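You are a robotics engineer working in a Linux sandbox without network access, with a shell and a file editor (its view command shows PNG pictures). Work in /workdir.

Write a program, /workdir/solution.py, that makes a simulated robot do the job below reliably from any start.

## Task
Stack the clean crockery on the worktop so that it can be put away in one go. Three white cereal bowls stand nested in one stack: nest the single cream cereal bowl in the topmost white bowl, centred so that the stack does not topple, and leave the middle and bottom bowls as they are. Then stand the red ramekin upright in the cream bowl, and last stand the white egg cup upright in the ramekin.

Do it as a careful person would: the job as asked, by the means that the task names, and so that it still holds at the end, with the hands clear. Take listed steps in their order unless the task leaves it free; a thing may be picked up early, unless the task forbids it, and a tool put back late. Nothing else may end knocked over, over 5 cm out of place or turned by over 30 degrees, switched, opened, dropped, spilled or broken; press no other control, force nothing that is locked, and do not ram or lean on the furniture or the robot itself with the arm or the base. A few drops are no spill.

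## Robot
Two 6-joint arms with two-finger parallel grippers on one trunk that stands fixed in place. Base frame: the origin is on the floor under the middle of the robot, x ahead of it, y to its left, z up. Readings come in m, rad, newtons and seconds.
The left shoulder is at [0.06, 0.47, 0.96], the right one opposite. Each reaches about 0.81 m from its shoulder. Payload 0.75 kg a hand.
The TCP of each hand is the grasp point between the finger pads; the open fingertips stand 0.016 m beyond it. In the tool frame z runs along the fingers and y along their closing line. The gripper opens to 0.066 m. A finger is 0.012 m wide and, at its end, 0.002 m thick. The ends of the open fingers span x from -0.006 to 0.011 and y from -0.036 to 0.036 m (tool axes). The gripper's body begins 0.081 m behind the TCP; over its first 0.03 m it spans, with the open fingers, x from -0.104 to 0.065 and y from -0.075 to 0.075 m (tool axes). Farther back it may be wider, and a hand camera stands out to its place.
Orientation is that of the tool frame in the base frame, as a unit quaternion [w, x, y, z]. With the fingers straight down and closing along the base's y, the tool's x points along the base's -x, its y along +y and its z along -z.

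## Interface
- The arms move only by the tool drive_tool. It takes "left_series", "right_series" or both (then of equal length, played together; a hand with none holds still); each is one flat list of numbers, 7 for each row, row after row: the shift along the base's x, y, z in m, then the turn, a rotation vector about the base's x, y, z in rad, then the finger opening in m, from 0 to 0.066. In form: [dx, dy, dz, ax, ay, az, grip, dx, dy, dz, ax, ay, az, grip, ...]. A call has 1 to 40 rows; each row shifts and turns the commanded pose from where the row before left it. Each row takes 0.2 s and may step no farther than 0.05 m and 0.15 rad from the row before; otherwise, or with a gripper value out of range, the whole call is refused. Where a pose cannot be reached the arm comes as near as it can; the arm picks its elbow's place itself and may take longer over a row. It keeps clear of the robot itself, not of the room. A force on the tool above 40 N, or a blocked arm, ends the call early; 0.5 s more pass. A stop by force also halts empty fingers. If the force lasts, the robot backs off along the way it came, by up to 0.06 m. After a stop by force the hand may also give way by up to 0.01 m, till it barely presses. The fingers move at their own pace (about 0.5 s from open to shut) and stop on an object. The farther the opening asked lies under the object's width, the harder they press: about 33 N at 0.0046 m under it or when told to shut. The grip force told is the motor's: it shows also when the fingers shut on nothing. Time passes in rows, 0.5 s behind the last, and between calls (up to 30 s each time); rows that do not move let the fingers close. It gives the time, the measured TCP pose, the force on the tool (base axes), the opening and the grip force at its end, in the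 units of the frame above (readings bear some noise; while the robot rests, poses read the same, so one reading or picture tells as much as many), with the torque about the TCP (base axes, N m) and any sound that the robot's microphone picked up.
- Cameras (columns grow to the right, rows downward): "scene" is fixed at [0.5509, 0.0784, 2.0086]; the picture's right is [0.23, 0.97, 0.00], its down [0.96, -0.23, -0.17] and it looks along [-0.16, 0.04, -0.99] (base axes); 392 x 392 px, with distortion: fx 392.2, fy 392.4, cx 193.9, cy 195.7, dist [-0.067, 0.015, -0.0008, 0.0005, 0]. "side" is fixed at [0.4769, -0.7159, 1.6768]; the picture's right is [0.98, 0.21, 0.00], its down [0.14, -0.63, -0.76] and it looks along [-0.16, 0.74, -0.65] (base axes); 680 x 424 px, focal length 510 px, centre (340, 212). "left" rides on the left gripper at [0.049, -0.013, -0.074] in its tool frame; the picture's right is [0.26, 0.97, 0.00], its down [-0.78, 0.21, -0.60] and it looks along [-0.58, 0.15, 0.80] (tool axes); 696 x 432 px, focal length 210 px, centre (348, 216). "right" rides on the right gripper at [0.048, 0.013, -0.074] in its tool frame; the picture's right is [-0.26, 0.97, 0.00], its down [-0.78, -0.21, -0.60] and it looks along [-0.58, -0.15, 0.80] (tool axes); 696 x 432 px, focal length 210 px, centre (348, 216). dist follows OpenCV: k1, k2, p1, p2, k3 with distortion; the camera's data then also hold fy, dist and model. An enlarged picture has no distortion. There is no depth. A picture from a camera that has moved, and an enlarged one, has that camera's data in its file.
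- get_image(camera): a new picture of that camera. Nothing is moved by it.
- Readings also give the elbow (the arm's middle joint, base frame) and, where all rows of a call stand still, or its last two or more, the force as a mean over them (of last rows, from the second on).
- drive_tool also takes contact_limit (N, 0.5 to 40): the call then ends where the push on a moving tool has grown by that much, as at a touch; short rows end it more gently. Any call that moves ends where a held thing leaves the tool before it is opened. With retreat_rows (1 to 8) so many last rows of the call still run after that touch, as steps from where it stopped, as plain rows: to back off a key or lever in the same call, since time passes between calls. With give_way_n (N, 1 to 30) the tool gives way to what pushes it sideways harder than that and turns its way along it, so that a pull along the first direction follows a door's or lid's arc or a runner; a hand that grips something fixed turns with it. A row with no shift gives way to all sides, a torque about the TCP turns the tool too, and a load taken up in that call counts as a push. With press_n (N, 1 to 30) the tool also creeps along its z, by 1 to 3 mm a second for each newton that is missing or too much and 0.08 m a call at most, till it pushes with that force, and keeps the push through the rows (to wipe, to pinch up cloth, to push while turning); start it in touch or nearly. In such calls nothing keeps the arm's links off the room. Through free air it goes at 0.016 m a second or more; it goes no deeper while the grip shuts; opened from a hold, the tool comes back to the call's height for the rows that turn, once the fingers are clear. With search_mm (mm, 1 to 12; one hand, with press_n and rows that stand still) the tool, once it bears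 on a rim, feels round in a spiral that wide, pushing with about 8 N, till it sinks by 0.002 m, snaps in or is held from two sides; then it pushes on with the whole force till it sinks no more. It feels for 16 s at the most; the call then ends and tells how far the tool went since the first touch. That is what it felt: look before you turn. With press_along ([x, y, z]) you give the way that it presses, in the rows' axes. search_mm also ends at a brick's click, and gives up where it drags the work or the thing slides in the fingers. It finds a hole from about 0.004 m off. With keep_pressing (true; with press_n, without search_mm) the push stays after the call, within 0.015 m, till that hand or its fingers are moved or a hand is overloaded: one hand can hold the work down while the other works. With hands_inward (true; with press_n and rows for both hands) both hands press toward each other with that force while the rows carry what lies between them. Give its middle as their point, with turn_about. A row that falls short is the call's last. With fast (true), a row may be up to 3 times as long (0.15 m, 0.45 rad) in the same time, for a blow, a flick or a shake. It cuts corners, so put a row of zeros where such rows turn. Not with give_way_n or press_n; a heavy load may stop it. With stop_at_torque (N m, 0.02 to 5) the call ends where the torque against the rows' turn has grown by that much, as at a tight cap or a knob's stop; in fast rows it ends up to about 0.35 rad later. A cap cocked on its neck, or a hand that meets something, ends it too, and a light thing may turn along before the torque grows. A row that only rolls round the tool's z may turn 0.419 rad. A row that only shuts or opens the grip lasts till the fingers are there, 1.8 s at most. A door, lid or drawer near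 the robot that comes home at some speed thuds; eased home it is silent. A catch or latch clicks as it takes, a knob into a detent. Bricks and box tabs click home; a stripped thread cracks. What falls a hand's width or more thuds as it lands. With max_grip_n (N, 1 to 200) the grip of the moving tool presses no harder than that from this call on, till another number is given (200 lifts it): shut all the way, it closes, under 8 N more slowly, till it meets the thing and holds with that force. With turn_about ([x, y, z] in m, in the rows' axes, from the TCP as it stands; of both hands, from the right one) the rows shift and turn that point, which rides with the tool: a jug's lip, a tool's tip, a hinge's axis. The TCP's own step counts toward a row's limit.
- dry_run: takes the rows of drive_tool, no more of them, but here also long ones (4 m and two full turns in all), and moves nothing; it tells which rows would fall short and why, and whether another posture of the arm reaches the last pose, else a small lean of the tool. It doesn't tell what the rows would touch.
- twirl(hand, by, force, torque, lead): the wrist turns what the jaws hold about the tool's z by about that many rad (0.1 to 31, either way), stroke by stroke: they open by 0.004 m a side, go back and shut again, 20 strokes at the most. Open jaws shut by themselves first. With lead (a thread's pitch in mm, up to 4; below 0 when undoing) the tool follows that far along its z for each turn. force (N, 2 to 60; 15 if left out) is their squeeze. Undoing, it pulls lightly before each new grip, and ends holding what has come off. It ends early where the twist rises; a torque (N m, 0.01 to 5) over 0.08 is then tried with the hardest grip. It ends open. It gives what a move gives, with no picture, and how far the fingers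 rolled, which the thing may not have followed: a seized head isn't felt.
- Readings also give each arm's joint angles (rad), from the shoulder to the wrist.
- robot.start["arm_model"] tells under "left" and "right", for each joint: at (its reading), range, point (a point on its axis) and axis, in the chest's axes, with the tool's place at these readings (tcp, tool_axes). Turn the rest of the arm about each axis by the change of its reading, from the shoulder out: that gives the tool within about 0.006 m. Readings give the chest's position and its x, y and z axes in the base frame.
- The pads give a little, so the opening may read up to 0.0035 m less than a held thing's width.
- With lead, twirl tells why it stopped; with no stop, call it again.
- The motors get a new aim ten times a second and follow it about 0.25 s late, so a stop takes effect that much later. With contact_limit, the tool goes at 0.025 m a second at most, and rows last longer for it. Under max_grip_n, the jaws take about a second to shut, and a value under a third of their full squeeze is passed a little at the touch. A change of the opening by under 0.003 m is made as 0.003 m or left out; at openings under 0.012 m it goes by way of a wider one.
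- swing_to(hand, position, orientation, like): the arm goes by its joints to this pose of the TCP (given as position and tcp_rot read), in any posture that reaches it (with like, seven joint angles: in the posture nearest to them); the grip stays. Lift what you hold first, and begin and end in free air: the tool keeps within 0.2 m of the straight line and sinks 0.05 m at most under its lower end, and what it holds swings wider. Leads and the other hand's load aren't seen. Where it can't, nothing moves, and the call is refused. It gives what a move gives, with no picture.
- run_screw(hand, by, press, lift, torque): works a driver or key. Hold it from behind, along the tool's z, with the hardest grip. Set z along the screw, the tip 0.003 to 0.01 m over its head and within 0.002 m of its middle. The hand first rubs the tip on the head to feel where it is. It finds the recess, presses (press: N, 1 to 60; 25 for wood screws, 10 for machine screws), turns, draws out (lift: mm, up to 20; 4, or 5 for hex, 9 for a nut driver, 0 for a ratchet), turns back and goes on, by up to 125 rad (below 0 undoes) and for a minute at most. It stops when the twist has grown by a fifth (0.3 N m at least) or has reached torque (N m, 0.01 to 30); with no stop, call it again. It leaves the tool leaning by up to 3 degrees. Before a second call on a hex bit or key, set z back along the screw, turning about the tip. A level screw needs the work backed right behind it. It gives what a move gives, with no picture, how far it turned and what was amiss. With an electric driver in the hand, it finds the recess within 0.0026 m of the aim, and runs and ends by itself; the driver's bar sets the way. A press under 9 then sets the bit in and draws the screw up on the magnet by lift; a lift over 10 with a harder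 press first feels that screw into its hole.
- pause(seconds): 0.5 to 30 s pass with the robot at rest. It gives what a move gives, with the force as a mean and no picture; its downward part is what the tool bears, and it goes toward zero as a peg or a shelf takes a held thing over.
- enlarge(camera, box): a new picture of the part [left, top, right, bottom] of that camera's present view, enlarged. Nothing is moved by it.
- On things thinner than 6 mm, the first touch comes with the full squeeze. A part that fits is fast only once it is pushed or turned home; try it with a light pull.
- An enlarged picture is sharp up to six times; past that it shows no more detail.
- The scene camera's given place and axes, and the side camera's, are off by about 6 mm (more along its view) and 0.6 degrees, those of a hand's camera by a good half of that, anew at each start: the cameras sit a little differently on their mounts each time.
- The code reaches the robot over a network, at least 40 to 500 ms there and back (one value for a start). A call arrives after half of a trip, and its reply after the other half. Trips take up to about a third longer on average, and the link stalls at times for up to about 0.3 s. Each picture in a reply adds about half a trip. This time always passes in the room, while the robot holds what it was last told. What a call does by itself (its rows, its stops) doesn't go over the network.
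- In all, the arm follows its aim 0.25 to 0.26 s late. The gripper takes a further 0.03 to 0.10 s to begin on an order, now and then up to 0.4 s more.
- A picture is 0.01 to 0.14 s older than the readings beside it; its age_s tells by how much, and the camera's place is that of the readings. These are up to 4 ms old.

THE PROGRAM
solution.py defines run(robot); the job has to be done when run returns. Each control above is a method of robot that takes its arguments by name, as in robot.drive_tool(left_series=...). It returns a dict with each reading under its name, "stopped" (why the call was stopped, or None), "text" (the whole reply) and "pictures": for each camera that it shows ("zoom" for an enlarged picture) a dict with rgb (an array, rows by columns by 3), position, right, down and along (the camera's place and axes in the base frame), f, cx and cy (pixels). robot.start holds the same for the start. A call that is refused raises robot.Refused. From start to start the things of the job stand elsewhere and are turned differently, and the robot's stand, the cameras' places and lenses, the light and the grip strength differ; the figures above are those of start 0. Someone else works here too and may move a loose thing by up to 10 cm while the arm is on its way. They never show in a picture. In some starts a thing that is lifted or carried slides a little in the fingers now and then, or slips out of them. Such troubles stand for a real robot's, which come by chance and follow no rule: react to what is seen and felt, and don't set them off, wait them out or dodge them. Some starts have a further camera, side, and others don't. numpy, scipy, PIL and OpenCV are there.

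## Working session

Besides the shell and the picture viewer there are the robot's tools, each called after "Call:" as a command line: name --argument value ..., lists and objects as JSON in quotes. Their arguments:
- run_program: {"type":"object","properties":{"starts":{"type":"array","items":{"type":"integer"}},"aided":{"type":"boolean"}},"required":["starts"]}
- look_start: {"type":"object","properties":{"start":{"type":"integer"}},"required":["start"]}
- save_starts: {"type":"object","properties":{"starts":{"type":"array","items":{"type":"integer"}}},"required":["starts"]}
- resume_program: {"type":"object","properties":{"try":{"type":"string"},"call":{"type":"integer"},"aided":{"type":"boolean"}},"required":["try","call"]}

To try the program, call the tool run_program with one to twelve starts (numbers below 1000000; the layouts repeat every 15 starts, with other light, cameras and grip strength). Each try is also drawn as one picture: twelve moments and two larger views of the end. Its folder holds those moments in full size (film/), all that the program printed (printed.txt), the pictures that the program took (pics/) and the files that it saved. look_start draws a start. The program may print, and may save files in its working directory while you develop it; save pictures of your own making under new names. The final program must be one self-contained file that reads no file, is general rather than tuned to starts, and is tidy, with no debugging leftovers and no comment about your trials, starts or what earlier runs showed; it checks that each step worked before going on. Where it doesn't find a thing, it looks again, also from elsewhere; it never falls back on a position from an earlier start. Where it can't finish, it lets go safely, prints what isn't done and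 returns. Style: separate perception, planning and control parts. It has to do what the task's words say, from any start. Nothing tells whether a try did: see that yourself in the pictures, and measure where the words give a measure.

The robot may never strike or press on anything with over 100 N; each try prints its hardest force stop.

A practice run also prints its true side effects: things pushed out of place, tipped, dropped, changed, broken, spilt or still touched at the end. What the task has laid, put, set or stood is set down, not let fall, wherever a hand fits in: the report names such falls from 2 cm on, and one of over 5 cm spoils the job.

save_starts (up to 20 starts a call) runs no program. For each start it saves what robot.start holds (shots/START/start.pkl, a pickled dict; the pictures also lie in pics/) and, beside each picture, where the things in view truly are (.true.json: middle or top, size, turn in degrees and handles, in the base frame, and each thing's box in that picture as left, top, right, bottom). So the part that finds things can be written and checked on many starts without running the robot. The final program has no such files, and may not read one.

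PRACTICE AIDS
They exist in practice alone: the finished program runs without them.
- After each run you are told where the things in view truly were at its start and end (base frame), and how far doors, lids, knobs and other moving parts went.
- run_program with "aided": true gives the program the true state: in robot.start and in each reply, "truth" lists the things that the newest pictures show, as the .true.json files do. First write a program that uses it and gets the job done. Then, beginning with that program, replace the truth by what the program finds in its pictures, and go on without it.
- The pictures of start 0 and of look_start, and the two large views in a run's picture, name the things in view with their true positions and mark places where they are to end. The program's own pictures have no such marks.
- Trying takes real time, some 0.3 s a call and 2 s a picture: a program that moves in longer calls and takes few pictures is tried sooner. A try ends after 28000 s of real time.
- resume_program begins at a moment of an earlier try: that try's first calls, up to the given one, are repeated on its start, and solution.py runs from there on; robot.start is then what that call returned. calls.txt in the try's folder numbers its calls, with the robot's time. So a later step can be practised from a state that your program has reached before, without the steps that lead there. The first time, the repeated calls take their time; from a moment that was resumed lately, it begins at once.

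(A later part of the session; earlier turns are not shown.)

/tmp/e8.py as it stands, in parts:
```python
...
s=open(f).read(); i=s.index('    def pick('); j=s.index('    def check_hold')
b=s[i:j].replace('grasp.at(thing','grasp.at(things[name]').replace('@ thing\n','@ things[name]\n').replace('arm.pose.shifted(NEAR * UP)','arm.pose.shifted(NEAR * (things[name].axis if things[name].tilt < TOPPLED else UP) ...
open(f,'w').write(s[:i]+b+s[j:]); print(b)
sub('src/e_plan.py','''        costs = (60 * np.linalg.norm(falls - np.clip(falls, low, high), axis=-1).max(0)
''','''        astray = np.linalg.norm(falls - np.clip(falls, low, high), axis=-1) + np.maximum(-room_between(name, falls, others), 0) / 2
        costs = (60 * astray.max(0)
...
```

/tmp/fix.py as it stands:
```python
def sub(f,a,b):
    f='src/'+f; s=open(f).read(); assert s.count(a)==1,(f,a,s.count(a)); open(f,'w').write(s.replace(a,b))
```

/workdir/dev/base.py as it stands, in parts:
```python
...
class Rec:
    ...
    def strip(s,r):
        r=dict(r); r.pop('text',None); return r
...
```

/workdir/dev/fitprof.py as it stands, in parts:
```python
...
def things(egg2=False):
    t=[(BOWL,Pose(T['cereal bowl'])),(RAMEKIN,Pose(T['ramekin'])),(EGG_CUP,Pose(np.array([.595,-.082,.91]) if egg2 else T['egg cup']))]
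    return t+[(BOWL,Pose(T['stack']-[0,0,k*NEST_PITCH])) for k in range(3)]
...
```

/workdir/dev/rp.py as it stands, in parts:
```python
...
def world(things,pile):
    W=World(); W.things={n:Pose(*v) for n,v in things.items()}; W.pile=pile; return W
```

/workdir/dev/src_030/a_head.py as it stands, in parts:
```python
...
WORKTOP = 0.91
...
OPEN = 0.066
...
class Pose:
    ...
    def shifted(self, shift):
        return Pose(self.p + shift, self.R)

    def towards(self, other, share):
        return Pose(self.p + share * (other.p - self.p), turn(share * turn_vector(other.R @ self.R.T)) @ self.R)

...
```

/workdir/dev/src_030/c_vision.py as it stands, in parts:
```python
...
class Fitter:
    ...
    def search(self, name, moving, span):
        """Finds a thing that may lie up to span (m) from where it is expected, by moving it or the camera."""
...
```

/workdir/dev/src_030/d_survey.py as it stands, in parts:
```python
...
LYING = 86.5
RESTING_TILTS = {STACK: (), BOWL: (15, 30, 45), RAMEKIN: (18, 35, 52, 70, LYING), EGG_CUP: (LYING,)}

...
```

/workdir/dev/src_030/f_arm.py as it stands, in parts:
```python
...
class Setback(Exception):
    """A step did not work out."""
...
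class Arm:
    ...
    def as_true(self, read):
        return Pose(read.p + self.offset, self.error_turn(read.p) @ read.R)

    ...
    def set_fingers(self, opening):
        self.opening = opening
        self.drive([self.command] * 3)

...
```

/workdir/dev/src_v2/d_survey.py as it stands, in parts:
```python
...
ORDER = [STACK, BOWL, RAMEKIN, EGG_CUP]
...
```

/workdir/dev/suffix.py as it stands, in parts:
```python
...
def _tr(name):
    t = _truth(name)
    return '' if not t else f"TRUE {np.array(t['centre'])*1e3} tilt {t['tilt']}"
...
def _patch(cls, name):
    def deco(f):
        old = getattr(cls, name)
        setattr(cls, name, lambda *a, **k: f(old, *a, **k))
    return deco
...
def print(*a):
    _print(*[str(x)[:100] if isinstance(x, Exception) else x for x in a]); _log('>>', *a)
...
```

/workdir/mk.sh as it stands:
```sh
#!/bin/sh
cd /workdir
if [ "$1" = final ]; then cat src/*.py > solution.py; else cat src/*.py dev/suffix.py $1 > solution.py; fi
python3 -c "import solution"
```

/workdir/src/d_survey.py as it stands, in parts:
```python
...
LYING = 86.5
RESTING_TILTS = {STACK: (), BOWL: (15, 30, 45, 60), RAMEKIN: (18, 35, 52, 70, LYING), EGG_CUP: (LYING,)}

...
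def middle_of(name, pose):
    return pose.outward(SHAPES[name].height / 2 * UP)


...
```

```bash
cd /workdir; python3 - <<'E'
exec(open('/tmp/fix.py').read())
sub('d_survey.py','BOWL: (15, 30, 45, 60), RAMEKIN','BOWL: (15, 30, 45), RAMEKIN')
E
cat > dev/hook7.py <<'E'


_run2 = run; _J = dict(armed=False, done=False)
class _Enough(BaseException): pass
@_patch(Job, 'set_on_pile')
def _(old, s, arm):
    _J['armed'], _J['job'] = not _J['done'], s
    return old(s, arm)
@_patch(Job, 'advance')
def _(old, s):
    old(s)
    if BOWL in s.world.pile:
        print('bowl placed'); s.world.pile = list(ORDER)
@_patch(Arm, 'drive')
def _(old, s, commands):
    if not _J['armed']: return old(s, commands)
    _J['armed'], _J['done'] = False, True
    w = _J['job'].world; D = 0.085 + 0.06 * (float(s.robot.start['pictures']['scene']['rgb'].sum()) % 7) / 6
    lead = s.command.p - s.read.p
    fine = [a.towards(b, t) for a, b in zip(commands, commands[1:]) for t in (0, .25, .5, .75)]
    dist = [np.linalg.norm(((s.as_true(c.shifted(-lead)) @ s.grip).p - w.things[STACK].p)[:2]) for c in fine]
    k = next(i for i, x in enumerate(dist) if x < D)
    old(s, commands[:k // 4 + 1] + [fine[k]])
    print('DROP at', round(dist[k] * 1e3), 'height', round(((s.pose @ s.grip).p[2] - WORKTOP) * 1e3))
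    s.opening = 0.016
    for o in (0.016, 0.0):
        try: s.set_fingers(o)
        except Setback: pass
    raise Setback('dropped for the test')
@_patch(World, 'survey')
def _(old, s, view, names, focus=None):
    r = old(s, view, names, focus)
    if _J['done'] and BOWL not in r:
        b = s.things[BOWL]; print('  seen', 'far' if focus is None else 'close', middle_of(BOWL, b) * 1e3, 'tilt %.0f' % np.degrees(b.tilt), _tr(BOWL))
    return r
E
./mk.sh dev/hook7.py
```

```text
(no output)
```

Call:
run_program --starts '[1400,1401,1402,1403,1404,1405,1406,1407,1408,1409,1410,1411]' --aided true

```text
start 1400: the program ran to its end; ended at 100 s after 56 calls; force stops 0; side effects: none; picture: runs/032_start1400/film.png
truly, at the start (base frame, m): cereal bowl middle [0.472, 0.166, 0.944], turned 4.0 degrees; cereal bowl top [0.423, -0.03, 0.967], turned -90.0 degrees; ramekin middle [0.349, -0.268, 0.933], turned 63.0 degrees; bowl top [0.472, 0.166, 0.918], turned 4.0 degrees; egg cup middle [0.606, -0.161, 0.941], turned 97.0 degrees; ramekin top [0.349, -0.268, 0.918], turned 63.0 degrees; right hotplate lid middle [0.567, 0.625, 0.904], turned to -0.0 degrees (shut 0.0, open 88.0)
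truly, at the end (base frame, m): cereal bowl middle [0.422, -0.03, 1.018], turned -5.0 degrees; cereal bowl top [0.423, -0.031, 0.967], turned -90.0 degrees; ramekin middle [0.349, -0.268, 0.933], turned 63.0 degrees; bowl top [0.422, -0.03, 0.992], turned -5.0 degrees; egg cup middle [0.606, -0.161, 0.941], turned 97.0 degrees; ramekin top [0.349, -0.268, 0.918], turned 63.0 degrees; right hotplate lid middle [0.567, 0.625, 0.904], turned to -0.0 degrees (shut 0.0, open 88.0)
truly, parts that move: right hotplate lid turns from 0 (shut) to 88 (open) degrees: -0 at the start, -0 to -0 on the way, -0 at the end; right unit top drawer slides from 0 (shut) to 420 (open) mm: 0 at the start, 0 to 0 on the way, 0 at the end
t17 PICK cream bowl left cost 2.2 depth 18 skew -0
DROP at 121 height 157
Setback: dropped for the test
  seen far [460.9 107.9 943.9] tilt 0 TRUE [474. 114. 944.] tilt 0
t56 PICK cream bowl left cost 2.5 depth 18 skew -10
bowl placed
Done: all is stacked.
end t100 calls 57 pictures 21 cpu 17

start 1401: the program ran to its end; ended at 311 s after 153 calls; force stops 0; side effects: none; picture: runs/032_start1401/film.png
truly, at the start (base frame, m): cereal bowl middle [0.498, -0.007, 0.944], turned 139.0 degrees; cereal bowl top [0.44, -0.212, 0.967], turned -90.0 degrees; ramekin middle [0.379, -0.402, 0.933], turned 175.0 degrees; bowl top [0.498, -0.007, 0.918], turned 139.0 degrees; egg cup middle [0.487, -0.392, 0.941], turned -129.0 degrees; ramekin top [0.379, -0.402, 0.918], turned 175.0 degrees; cereal bowl middle [0.44, -0.212, 0.993], turned -90.0 degrees; cereal bowl middle [0.44, -0.212, 0.969], turned -90.0 degrees; cereal bowl middle [0.44, -0.212, 0.944], turned -90.0 degrees; right hotplate lid middle [0.617, 0.575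, 0.904], turned to -0.0 degrees (shut 0.0, open 88.0)
truly, at the end (base frame, m): cereal bowl middle [0.439, -0.212, 1.018], turned 170.0 degrees; cereal bowl top [0.44, -0.213, 0.967], turned -90.0 degrees; ramekin middle [0.379, -0.402, 0.933], turned 175.0 degrees; bowl top [0.439, -0.212, 0.992], turned 170.0 degrees; egg cup middle [0.487, -0.392, 0.941], turned -129.0 degrees; ramekin top [0.379, -0.402, 0.918], turned 175.0 degrees; cereal bowl middle [0.44, -0.213, 0.993], turned -90.0 degrees; cereal bowl middle [0.44, -0.213, 0.969], turned -90.0 degrees; right hotplate lid middle [0.617, 0.575, 0.904], turned to -0.0 degrees (shut 0.0, open 88.0); cereal bowl middle [0.44, -0.213, 0.944], turned -90.0 degrees
truly, parts that move: right hotplate lid turns from 0 (shut) to 88 (open) degrees: -0 at the start, -0 to -0 on the way, -0 at the end; right unit top drawer slides from 0 (shut) to 420 (open) mm: 0 at the start, 0 to 0 on the way, 0 at the end
t20 PICK cream bowl right cost 2.6 depth 18 skew -10
Setback: the cream bowl is not where it was
t42 PICK cream bowl left cost 1.1 depth 21 skew -20 RELAY
t80 PICK cream bowl right cost 1.9 depth 18 skew 0
DROP at 105 height 150
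Setback: dropped for the test
  seen far [430.3 -83.9 943.9] tilt 0 TRUE [444. -91. 958.] tilt 42
Setback: the cream bowl is not where it was
  seen close [427.9 -97.2 956.2] tilt 42 TRUE [444. -91. 958.] tilt 42
t159 PICK cream bowl left cost 0.8 depth 21 skew -10 RELAY
  seen far [441.7  -0.5 943.9] tilt 0 TRUE [456.   9. 944.] tilt 0
t206 PICK cream bowl right cost 2.6 depth 18 skew -10
t226 slid [-1.   0.1  6. ] [-0.2 -0.  -0. ] depth 11.0
Setback: the cream bowl has slid down the fingers
  seen far [442.2   0.3 943.9] tilt 0 TRUE [456.   9. 944.] tilt 0
t259 PICK cream bowl right cost 3.4 depth 18 skew -0
bowl placed
Done: all is stacked.
end t310 calls 154 pictures 59 cpu 48

start 1402: the program ran to its end; ended at 134 s after 68 calls; force stops 0; side effects: none; picture: runs/032_start1402/film.png
truly, at the start (base frame, m): cereal bowl middle [0.5, 0.261, 0.944], turned -108.0 degrees; cereal bowl top [0.39, 0.027, 0.967], turned -90.0 degrees; ramekin middle [0.333, -0.202, 0.933], turned 47.0 degrees; bowl top [0.5, 0.261, 0.918], turned -108.0 degrees; egg cup middle [0.512, -0.034, 0.941], turned 66.0 degrees; ramekin top [0.333, -0.202, 0.918], turned 47.0 degrees; right hotplate lid middle [0.567, 0.625, 0.904], turned to -0.0 degrees (shut 0.0, open 88.0)
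truly, at the end (base frame, m): cereal bowl middle [0.389, 0.026, 1.018], turned 163.0 degrees; cereal bowl top [0.388, 0.023, 0.967], turned -89.0 degrees; ramekin middle [0.333, -0.202, 0.933], turned 47.0 degrees; bowl top [0.389, 0.026, 0.992], turned 163.0 degrees; egg cup middle [0.512, -0.034, 0.941], turned 66.0 degrees; ramekin top [0.333, -0.202, 0.918], turned 47.0 degrees; right hotplate lid middle [0.567, 0.625, 0.904], turned to -0.0 degrees (shut 0.0, open 88.0)
truly, parts that move: right hotplate lid turns from 0 (shut) to 88 (open) degrees: -0 at the start, -0 to -0 on the way, -0 at the end
t18 PICK cream bowl left cost 1.3 depth 18 skew 0
DROP at 124 height 155
Setback: dropped for the test
  seen close [434.9 156.2 955. ] tilt 33 TRUE [437. 149. 957.] tilt 32
t76 PICK cream bowl left cost 1.7 depth 18 skew -0
bowl placed
Done: all is stacked.
end t134 calls 69 pictures 25 cpu 32

start 1403: the program ran to its end; ended at 127 s after 68 calls; force stops 0; side effects: none; picture: runs/032_start1403/film.png
truly, at the start (base frame, m): cereal bowl middle [0.523, 0.262, 0.944], turned 25.0 degrees; cereal bowl top [0.35, 0.07, 0.967], turned -90.0 degrees; ramekin middle [0.323, -0.197, 0.933], turned -52.0 degrees; bowl top [0.523, 0.262, 0.918], turned 25.0 degrees; egg cup middle [0.442, -0.067, 0.941], turned -172.0 degrees; ramekin top [0.323, -0.197, 0.918], turned -52.0 degrees; cereal bowl middle [0.35, 0.07, 0.993], turned -90.0 degrees; cereal bowl middle [0.35, 0.07, 0.969], turned -90.0 degrees; right hotplate lid middle [0.567, 0.725, 0.904], turned to -0.0 degrees (shut 0.0, open 88.0)
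truly, at the end (base frame, m): cereal bowl middle [0.348, 0.071, 1.018], turned -38.0 degrees; cereal bowl top [0.348, 0.07, 0.967], turned -90.0 degrees; ramekin middle [0.323, -0.197, 0.933], turned -52.0 degrees; bowl top [0.348, 0.071, 0.992], turned -38.0 degrees; egg cup middle [0.442, -0.067, 0.941], turned -172.0 degrees; ramekin top [0.323, -0.197, 0.918], turned -52.0 degrees; right hotplate lid middle [0.567, 0.725, 0.904], turned to -0.0 degrees (shut 0.0, open 88.0)
truly, parts that move: right hotplate lid turns from 0 (shut) to 88 (open) degrees: -0 at the start, -0 to -0 on the way, -0 at the end; right unit top drawer slides from 0 (shut) to 420 (open) mm: 0 at the start, 0 to 0 on the way, 0 at the end
t17 PICK cream bowl left cost 1.4 depth 18 skew -0
DROP at 100 height 153
Setback: dropped for the test
  seen close [447.1 146.  958.1] tilt 46 TRUE [439. 150. 958.] tilt 47
t76 PICK cream bowl left cost 2.0 depth 18 skew -10
bowl placed
Done: all is stacked.
end t127 calls 69 pictures 27 cpu 28

start 1404: the program ran to its end; ended at 149 s after 69 calls; force stops 0; side effects: none; picture: runs/032_start1404/film.png
truly, at the start (base frame, m): cereal bowl middle [0.412, 0.048, 0.944], turned 115.0 degrees; cereal bowl top [0.39, -0.26, 0.967], turned -90.0 degrees; ramekin middle [0.328, -0.416, 0.933], turned -83.0 degrees; bowl top [0.412, 0.048, 0.918], turned 115.0 degrees; egg cup middle [0.55, -0.329, 0.941], turned 154.0 degrees; ramekin top [0.328, -0.416, 0.918], turned -83.0 degrees; cereal bowl middle [0.39, -0.26, 0.993], turned -90.0 degrees; cereal bowl middle [0.39, -0.26, 0.969], turned -90.0 degrees; cereal bowl middle [0.39, -0.26, 0.944], turned -90.0 degrees; right hotplate lid middle [0.567, 0.525,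 0.904], turned to -0.0 degrees (shut 0.0, open 88.0)
truly, at the end (base frame, m): cereal bowl middle [0.39, -0.261, 1.018], turned 102.0 degrees; cereal bowl top [0.389, -0.264, 0.967], turned -90.0 degrees; ramekin middle [0.328, -0.416, 0.933], turned -83.0 degrees; bowl top [0.39, -0.261, 0.992], turned 102.0 degrees; egg cup middle [0.55, -0.329, 0.941], turned 154.0 degrees; ramekin top [0.328, -0.416, 0.918], turned -83.0 degrees; cereal bowl middle [0.389, -0.264, 0.993], turned -90.0 degrees; cereal bowl middle [0.389, -0.263, 0.969], turned -90.0 degrees; cereal bowl middle [0.39, -0.26, 0.944], turned -90.0 degrees; right hotplate lid middle [0.567, 0.525, 0.904], turned to -0.0 degrees (shut 0.0, open 88.0)
truly, parts that move: right hotplate lid turns from 0 (shut) to 88 (open) degrees: -0 at the start, -0 to -0 on the way, -0 at the end; right unit top drawer slides from 0 (shut) to 420 (open) mm: 0 at the start, 0 to 0 on the way, 0 at the end
t21 PICK cream bowl right cost 1.6 depth 18 skew -0
t30 slid [-1.1  0.4  6. ] [ 0.5 -0.9 -1.4] depth 13.6
DROP at 111 height 160
Setback: dropped for the test
  seen far [ 428.8 -125.6  943.9] tilt 0 TRUE [ 437. -128.  951.] tilt 14
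Setback: the cream bowl is not where it was
  seen close [ 427.9 -127.5  950.3] tilt 14 TRUE [ 437. -128.  951.] tilt 14
t100 PICK cream bowl right cost 1.5 depth 18 skew -0
bowl placed
Done: all is stacked.
end t149 calls 70 pictures 26 cpu 35

start 1405: the program ran to its end; ended at 209 s after 97 calls; force stops 0; side effects: none; picture: runs/032_start1405/film.png
truly, at the start (base frame, m): cereal bowl middle [0.432, 0.129, 0.944], turned -49.0 degrees; cereal bowl top [0.394, -0.13, 0.967], turned -90.0 degrees; ramekin middle [0.383, -0.344, 0.933], turned 125.0 degrees; bowl top [0.432, 0.129, 0.918], turned -49.0 degrees; egg cup middle [0.557, -0.39, 0.941], turned -103.0 degrees; ramekin top [0.383, -0.344, 0.918], turned 125.0 degrees; cereal bowl middle [0.394, -0.13, 0.993], turned -90.0 degrees; cereal bowl middle [0.394, -0.13, 0.969], turned -90.0 degrees; cereal bowl middle [0.394, -0.13, 0.944], turned -90.0 degrees; right hotplate lid middle [0.617, 0.525, 0.904], turned to -0.0 degrees (shut 0.0, open 88.0)
truly, at the end (base frame, m): cereal bowl middle [0.394, -0.131, 1.018], turned -111.0 degrees; cereal bowl top [0.393, -0.131, 0.967], turned -90.0 degrees; ramekin middle [0.383, -0.344, 0.933], turned 125.0 degrees; bowl top [0.394, -0.131, 0.992], turned -111.0 degrees; egg cup middle [0.557, -0.39, 0.941], turned -103.0 degrees; ramekin top [0.383, -0.344, 0.918], turned 125.0 degrees
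truly, parts that move: right hotplate lid turns from 0 (shut) to 88 (open) degrees: -0 at the start, -0 to -0 on the way, -0 at the end
t22 PICK cream bowl left cost 6.3 depth 18 skew -30
DROP at 145 height 158
Setback: dropped for the test
  seen far [446.5  17.1 943.9] tilt 0 TRUE [433.  -4. 957.] tilt 31
Setback: the cream bowl is not where it was
  seen close [446.9  -2.2 954.8] tilt 31 TRUE [433.  -4. 957.] tilt 31
t116 PICK cream bowl left cost 0.7 depth 21 skew -10 RELAY
  seen far [407.8  53.  943.9] tilt 0 TRUE [400.  47. 944.] tilt 0
t164 PICK cream bowl right cost 2.4 depth 18 skew -10
bowl placed
Done: all is stacked.
end t209 calls 98 pictures 36 cpu 47

start 1406: the program ran to its end; ended at 164 s after 61 calls; force stops 0; side effects: none; picture: runs/032_start1406/film.png
truly, at the start (base frame, m): cereal bowl middle [0.594, 0.227, 0.944], turned -173.0 degrees; cereal bowl top [0.529, -0.03, 0.967], turned -90.0 degrees; ramekin middle [0.427, -0.175, 0.933], turned -169.0 degrees; bowl top [0.594, 0.227, 0.918], turned -173.0 degrees; egg cup middle [0.559, -0.254, 0.941], turned -90.0 degrees; ramekin top [0.427, -0.175, 0.918], turned -169.0 degrees; right hotplate lid middle [0.617, 0.625, 0.904], turned to -0.0 degrees (shut 0.0, open 88.0)
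truly, at the end (base frame, m): cereal bowl middle [0.528, -0.033, 1.018], turned 93.0 degrees; cereal bowl top [0.529, -0.032, 0.967], turned -90.0 degrees; ramekin middle [0.427, -0.175, 0.933], turned -169.0 degrees; bowl top [0.528, -0.033, 0.992], turned 93.0 degrees; egg cup middle [0.559, -0.254, 0.941], turned -90.0 degrees; ramekin top [0.427, -0.175, 0.918], turned -169.0 degrees; right hotplate lid middle [0.617, 0.625, 0.904], turned to -0.0 degrees (shut 0.0, open 88.0)
truly, parts that move: right hotplate lid turns from 0 (shut) to 88 (open) degrees: -0 at the start, -0 to -0 on the way, -0 at the end; right unit top drawer slides from 0 (shut) to 420 (open) mm: 0 at the start, 0 to 0 on the way, 0 at the end; salt mill head turns from 0 (shut) to 360 (open) degrees: 0 at the start, 0 to 0 on the way, 0 at the end
t23 PICK cream bowl left cost 5.7 depth 18 skew -30
DROP at 95 height 167
Setback: dropped for the test
  seen close [551.7  79.3 958. ] tilt 46 TRUE [552.  86. 958.] tilt 46
t101 PICK cream bowl left cost 5.7 depth 18 skew -30
bowl placed
Done: all is stacked.
end t164 calls 62 pictures 23 cpu 30

start 1407: the program ran to its end; ended at 149 s after 70 calls; force stops 0; side effects: none; picture: runs/032_start1407/film.png
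truly, at the start (base frame, m): cereal bowl middle [0.41, 0.232, 0.944], turned 54.0 degrees; cereal bowl top [0.39, -0.015, 0.967], turned -90.0 degrees; ramekin middle [0.326, -0.232, 0.933], turned 171.0 degrees; bowl top [0.41, 0.232, 0.918], turned 54.0 degrees; egg cup middle [0.549, -0.18, 0.941], turned 103.0 degrees; ramekin top [0.326, -0.232, 0.918], turned 171.0 degrees; right hotplate lid middle [0.567, 0.725, 0.904], turned to -0.0 degrees (shut 0.0, open 88.0)
truly, at the end (base frame, m): cereal bowl middle [0.388, -0.013, 1.018], turned -31.0 degrees; cereal bowl top [0.389, -0.016, 0.967], turned -90.0 degrees; ramekin middle [0.326, -0.232, 0.933], turned 171.0 degrees; bowl top [0.388, -0.013, 0.992], turned -31.0 degrees; egg cup middle [0.549, -0.18, 0.941], turned 103.0 degrees; ramekin top [0.326, -0.232, 0.918], turned 171.0 degrees; right hotplate lid middle [0.567, 0.725, 0.904], turned to -0.0 degrees (shut 0.0, open 88.0)
truly, parts that move: right hotplate lid turns from 0 (shut) to 88 (open) degrees: -0 at the start, -0 to -0 on the way, -0 at the end; right unit top drawer slides from 0 (shut) to 420 (open) mm: 0 at the start, 0 to 0 on the way, 0 at the end
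t18 PICK cream bowl left cost 1.8 depth 18 skew -10
DROP at 144 height 125
Setback: dropped for the test
  seen far [451.9 124.2 943.9] tilt 0 TRUE [449. 105. 956.] tilt 26
Setback: the cream bowl is not where it was
  seen close [445.5 113.7 953.9] tilt 27 TRUE [449. 105. 956.] tilt 26
t92 PICK cream bowl left cost 2.0 depth 18 skew -10
bowl placed
Done: all is stacked.
end t149 calls 71 pictures 29 cpu 31

start 1408: the program ran to its end; ended at 272 s after 130 calls; force stops 0; side effects: none; picture: runs/032_start1408/film.png
truly, at the start (base frame, m): cereal bowl middle [0.517, 0.062, 0.944], turned 131.0 degrees; cereal bowl top [0.39, -0.16, 0.967], turned -90.0 degrees; ramekin middle [0.358, -0.313, 0.933], turned 66.0 degrees; bowl top [0.517, 0.062, 0.918], turned 131.0 degrees; egg cup middle [0.537, -0.321, 0.941], turned 45.0 degrees; ramekin top [0.358, -0.313, 0.918], turned 66.0 degrees; cereal bowl middle [0.39, -0.16, 0.993], turned -90.0 degrees; cereal bowl middle [0.39, -0.16, 0.969], turned -90.0 degrees; cereal bowl middle [0.39, -0.16, 0.944], turned -90.0 degrees; right hotplate lid middle [0.567, 0.575, 0.904], turned to -0.0 degrees (shut 0.0, open 88.0)
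truly, at the end (base frame, m): cereal bowl middle [0.39, -0.163, 1.018], turned 135.0 degrees; cereal bowl top [0.389, -0.162, 0.967], turned -90.0 degrees; ramekin middle [0.358, -0.313, 0.933], turned 66.0 degrees; bowl top [0.39, -0.163, 0.992], turned 135.0 degrees; egg cup middle [0.537, -0.321, 0.941], turned 45.0 degrees; ramekin top [0.358, -0.313, 0.918], turned 66.0 degrees; right hotplate lid middle [0.567, 0.575, 0.904], turned to -0.0 degrees (shut 0.0, open 88.0); cereal bowl middle [0.389, -0.162, 0.993], turned -90.0 degrees; cereal bowl middle [0.389, -0.163, 0.969], turned -90.0 degrees
truly, parts that move: right hotplate lid turns from 0 (shut) to 88 (open) degrees: -0 at the start, -0 to -0 on the way, -0 at the end; right unit top drawer slides from 0 (shut) to 420 (open) mm: 0 at the start, 0 to 0 on the way, 0 at the end; salt mill head turns from 0 (shut) to 360 (open) degrees: 0 at the start, 0 to 0 on the way, 0 at the end
t22 PICK cream bowl left cost 0.6 depth 21 skew -10 RELAY
t66 PICK cream bowl right cost 1.4 depth 18 skew 0
Setback: the cream bowl is not where it was
t86 PICK cream bowl right cost 2.8 depth 18 skew -10
DROP at 104 height 163
Setback: dropped for the test
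  seen far [448.  -23.8 943.9] tilt 0 TRUE [436. -46. 958.] tilt 37
Setback: the cream bowl is not where it was
  seen close [437.6 -31.2 955.5] tilt 37 TRUE [436. -46. 958.] tilt 37
t170 PICK cream bowl left cost 0.8 depth 21 skew -10 RELAY
  seen far [443.2  28.7 943.9] tilt 0 TRUE [437.  20. 944.] tilt 0
t220 PICK cream bowl right cost 4.2 depth 18 skew -10
bowl placed
Done: all is stacked.
end t272 calls 131 pictures 47 cpu 55

start 1409: the program ran to its end; ended at 168 s after 78 calls; force stops 0; side effects: none; picture: runs/032_start1409/film.png
truly, at the start (base frame, m): cereal bowl middle [0.512, 0.136, 0.944], turned 16.0 degrees; cereal bowl top [0.355, -0.13, 0.967], turned -90.0 degrees; ramekin middle [0.394, -0.265, 0.933], turned -94.0 degrees; bowl top [0.512, 0.136, 0.918], turned 16.0 degrees; egg cup middle [0.573, -0.26, 0.941], turned 152.0 degrees; ramekin top [0.394, -0.265, 0.918], turned -94.0 degrees; right hotplate lid middle [0.567, 0.525, 0.904], turned to -0.0 degrees (shut 0.0, open 88.0); cereal bowl middle [0.355, -0.13, 0.993], turned -90.0 degrees; cereal bowl middle [0.355, -0.13, 0.969], turned -90.0 degrees; cereal bowl middle [0.355, -0.13, 0.944], turned -90.0 degrees
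truly, at the end (base frame, m): cereal bowl middle [0.355, -0.131, 1.018], turned -42.0 degrees; cereal bowl top [0.355, -0.13, 0.967], turned -90.0 degrees; ramekin middle [0.394, -0.265, 0.933], turned -94.0 degrees; bowl top [0.355, -0.131, 0.992], turned -42.0 degrees; egg cup middle [0.573, -0.26, 0.941], turned 152.0 degrees; ramekin top [0.394, -0.265, 0.918], turned -94.0 degrees; right hotplate lid middle [0.567, 0.525, 0.904], turned to -0.0 degrees (shut 0.0, open 88.0)
truly, parts that move: right hotplate lid turns from 0 (shut) to 88 (open) degrees: -0 at the start, -0 to -0 on the way, -0 at the end; salt mill head turns from 0 (shut) to 360 (open) degrees: 0 at the start, 0 to 0 on the way, 0 at the end
t21 PICK cream bowl left cost 4.3 depth 18 skew -30
DROP at 104 height 163
Setback: dropped for the test
  seen far [416.6  -5.7 943.9] tilt 0 TRUE [421. -11. 953.] tilt 17
Setback: the cream bowl is not where it was
  seen close [406.5  -9.6 951.2] tilt 17 TRUE [421. -11. 953.] tilt 17
t112 PICK cream bowl left cost 4.8 depth 18 skew -30
bowl placed
Done: all is stacked.
end t168 calls 79 pictures 28 cpu 42

start 1410: the program ran to its end; ended at 143 s after 72 calls; force stops 0; side effects: none; picture: runs/032_start1410/film.png
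truly, at the start (base frame, m): cereal bowl middle [0.433, 0.213, 0.944], turned -107.0 degrees; cereal bowl top [0.39, 0.02, 0.967], turned -90.0 degrees; ramekin middle [0.35, -0.132, 0.933], turned -156.0 degrees; bowl top [0.433, 0.213, 0.918], turned -107.0 degrees; egg cup middle [0.585, -0.216, 0.941], turned 155.0 degrees; ramekin top [0.35, -0.132, 0.918], turned -156.0 degrees; right hotplate lid middle [0.567, 0.575, 0.904], turned to -0.0 degrees (shut 0.0, open 88.0)
truly, at the end (base frame, m): cereal bowl middle [0.386, 0.021, 1.019], turned -166.0 degrees; cereal bowl top [0.388, 0.018, 0.967], turned -90.0 degrees; ramekin middle [0.35, -0.132, 0.933], turned -156.0 degrees; bowl top [0.386, 0.022, 0.993], turned -166.0 degrees; egg cup middle [0.585, -0.216, 0.941], turned 155.0 degrees; ramekin top [0.35, -0.132, 0.918], turned -156.0 degrees; right hotplate lid middle [0.567, 0.575, 0.904], turned to -0.0 degrees (shut 0.0, open 88.0)
truly, parts that move: right hotplate lid turns from 0 (shut) to 88 (open) degrees: -0 at the start, -0 to -0 on the way, -0 at the end
t17 PICK cream bowl left cost 1.6 depth 18 skew -0
DROP at 94 height 159
Setback: dropped for the test
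  seen close [472.6 110.2 957.7] tilt 45 TRUE [456. 120. 958.] tilt 45
t74 PICK cream bowl left cost 1.9 depth 18 skew -10
t82 slid [-0.7 -3.4  3.4] [-2.7 -1.3 -3.3] depth 14.1
bowl placed
Done: all is stacked.
end t143 calls 73 pictures 30 cpu 37

start 1411: the program ran to its end; ended at 315 s after 138 calls; force stops 0; side effects: none; picture: runs/032_start1411/film.png
truly, at the start (base frame, m): cereal bowl middle [0.456, 0.029, 0.944], turned -73.0 degrees; cereal bowl top [0.39, -0.164, 0.967], turned -90.0 degrees; ramekin middle [0.335, -0.385, 0.933], turned 156.0 degrees; bowl top [0.456, 0.029, 0.918], turned -73.0 degrees; egg cup middle [0.528, -0.273, 0.941], turned -173.0 degrees; ramekin top [0.335, -0.385, 0.918], turned 156.0 degrees; cereal bowl middle [0.39, -0.164, 0.993], turned -90.0 degrees; cereal bowl middle [0.39, -0.164, 0.969], turned -90.0 degrees; cereal bowl middle [0.39, -0.164, 0.944], turned -90.0 degrees; right hotplate lid middle [0.567, 0.525, 0.904], turned to -0.0 degrees (shut 0.0, open 88.0)
truly, at the end (base frame, m): cereal bowl middle [0.387, -0.168, 1.018], turned -43.0 degrees; cereal bowl top [0.388, -0.167, 0.967], turned -89.0 degrees; ramekin middle [0.335, -0.385, 0.933], turned 156.0 degrees; bowl top [0.387, -0.168, 0.992], turned -43.0 degrees; egg cup middle [0.528, -0.273, 0.941], turned -173.0 degrees; ramekin top [0.335, -0.385, 0.918], turned 156.0 degrees; cereal bowl middle [0.388, -0.167, 0.993], turned -89.0 degrees; cereal bowl middle [0.389, -0.166, 0.969], turned -90.0 degrees
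truly, parts that move: right hotplate lid turns from 0 (shut) to 88 (open) degrees: -0 at the start, -0 to -0 on the way, -0 at the end; right unit top drawer slides from 0 (shut) to 420 (open) mm: 0 at the start, 0 to 0 on the way, 0 at the end
t20 PICK cream bowl left cost 0.3 depth 21 skew -0 RELAY
Setback: the cream bowl is not where it was
t51 PICK cream bowl left cost 2.2 depth 21 skew -30 RELAY
t111 PICK cream bowl right cost 1.7 depth 18 skew -0
DROP at 122 height 162
Setback: dropped for the test
  seen far [456.1 -13.8 943.9] tilt 0 TRUE [444. -43. 955.] tilt 25
Setback: the cream bowl is not where it was
  seen close [449.5 -20.6 953.5] tilt 25 TRUE [444. -43. 955.] tilt 25
t205 PICK cream bowl left cost 1.0 depth 21 skew -10 RELAY
  seen far [415.7  27.2 943.9] tilt 0 TRUE [411.  10. 944.] tilt 0
t254 PICK cream bowl right cost 2.6 depth 18 skew -20
bowl placed
Done: all is stacked.
end t315 calls 139 pictures 49 cpu 52
```

```bash
cd /workdir; cat > dev/t67.py <<'E'
import glob,pickle,os,re,numpy as np
n=0
for d in sorted(glob.glob('/workdir/runs/02[0-8]*')+glob.glob('/workdir/runs/01[89]*')):
    if not os.path.exists(d+'/dev.txt'): continue
    n+=1; L=open(d+'/dev.txt').read().split('\n'); name=None
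    for i,l in enumerate(L):
        m=re.search(r'PICK (\w+)',l)
        if m: name=m[1]
        if 'left the tool' in l and l.strip().startswith('#'):
            pos=re.findall(r'\[(.*?)\]',l); row=re.search(r'rows (\d+)',l)[1]; r=re.search(r'in row (\d+)',l)[1]
            nxt=next((x for x in L[i:] if 'survey' in x),''); t=re.search(r'TRUE \[.*?\] tilt \d+',nxt)
            print(d.split('/')[-1],name,f'row {r}/{row}','d',np.array(pos[0].split(),float).round(),'z',pos[2].split()[2],t and t[0])
print(n,'runs')
E
python3 dev/t67.py
```

```text
018_start64 cream row 14/14 d [ 72. -32.   8.] z 1022.1 TRUE [425.  86. 944.] tilt 0
019_start101 ramekin row 9/24 d [  1. 109. 134.] z 1134.8 TRUE [ 473. -129.  953.] tilt 39
019_start86 cream row 8/21 d [ 77.   0. -14.] z 1042.9 TRUE [466. 244. 944.] tilt 0
020_start101 egg row 10/10 d [-1. -0. 56.] z 996.2 TRUE [ 558. -256.  941.] tilt 0
021_start108 ramekin row 9/10 d [-2. -1. 53.] z 986.4 TRUE [ 529. -288.  933.] tilt 0
023_start114 cream row 7/10 d [ -14. -124.  -12.] z 1018.9 TRUE [396.  49. 944.] tilt 0
023_start114 cream row 4/9 d [-92. -31.   2.] z 1022.1 TRUE [416. -13. 944.] tilt 0
023_start115 cream row 7/16 d [115. -31.   3.] z 1077.7 TRUE [ 198. -270.   34.] tilt 0
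023_start119 ramekin row 10/10 d [-1. -0. 50.] z 991.6 TRUE [ 393. -269.  933.] tilt 0
024_start126 cream row 9/17 d [ -62. -197.  111.] z 1129.9 TRUE [435. -82. 957.] tilt 32
026_start149 ramekin row 9/40 d [-50. 129. 132.] z 1048.7 TRUE [ 390. -278.  933.] tilt 0
026_start149 ramekin row 10/10 d [ 2.  1. 53.] z 986.1 TRUE [ 392. -278.  933.] tilt 0
028_start1216 ramekin row 10/10 d [-2.  0. 48.] z 993.4 TRUE [ 324. -379.  933.] tilt 0
028_start1216 ramekin row 11/11 d [122.  54.  -4.] z 991.9 TRUE [ 418. -331.  933.] tilt 0
028_start1218 cream row 12/14 d [-178. -120.   10.] z 1022. TRUE [511.  70. 944.] tilt 0
028_start1219 ramekin row 9/10 d [-1. -1. 40.] z 990.7 TRUE [ 316. -334.  933.] tilt 0
82 runs
```

```bash
cd /workdir; cat > dev/hook8.py <<'E'


_run2 = run; _J = dict(armed=False, todo={RAMEKIN: (0.05, 0.13), EGG_CUP: (0.05, 0.13)})
@_patch(Job, 'set_on_pile')
def _(old, s, arm):
    _J['armed'], _J['job'] = arm.held in _J['todo'], s
    return old(s, arm)
@_patch(Arm, 'drive')
def _(old, s, commands):
    if not _J['armed']: return old(s, commands)
    _J['armed'] = False; lo, hi = _J['todo'].pop(s.held); _J['dropped'] = s.held
    w = _J['job'].world; D = lo + (hi - lo) * (float(s.robot.start['pictures']['scene']['rgb'].sum()) % (7 if s.held == RAMEKIN else 5)) / (6 if s.held == RAMEKIN else 4)
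    lead = s.command.p - s.read.p
    fine = [a.towards(b, t) for a, b in zip(commands, commands[1:]) for t in (0, .25, .5, .75)]
    dist = [np.linalg.norm(((s.as_true(c.shifted(-lead)) @ s.grip).p - w.things[STACK].p)[:2]) for c in fine]
    k = next(i for i, x in enumerate(dist) if x < D)
    old(s, commands[:k // 4 + 1] + [fine[k]])
    print('DROP', s.held, 'at', round(dist[k] * 1e3), 'height', round(((s.pose @ s.grip).p[2] - WORKTOP) * 1e3))
    for o in (min(s.gap + 0.012, OPEN), 0.0):
        try: s.set_fingers(o)
        except Setback: pass
    raise Setback('dropped for the test')
@_patch(World, 'survey')
def _(old, s, view, names, focus=None):
    r = old(s, view, names, focus); n = _J.get('dropped')
    if n in names and n not in r:
        b = s.things[n]; print('  seen', 'far' if focus is None else 'close', middle_of(n, b) * 1e3, 'tilt %.0f' % np.degrees(b.tilt), _tr(n))
    return r
E
./mk.sh dev/hook8.py
```

```text
(no output)
```

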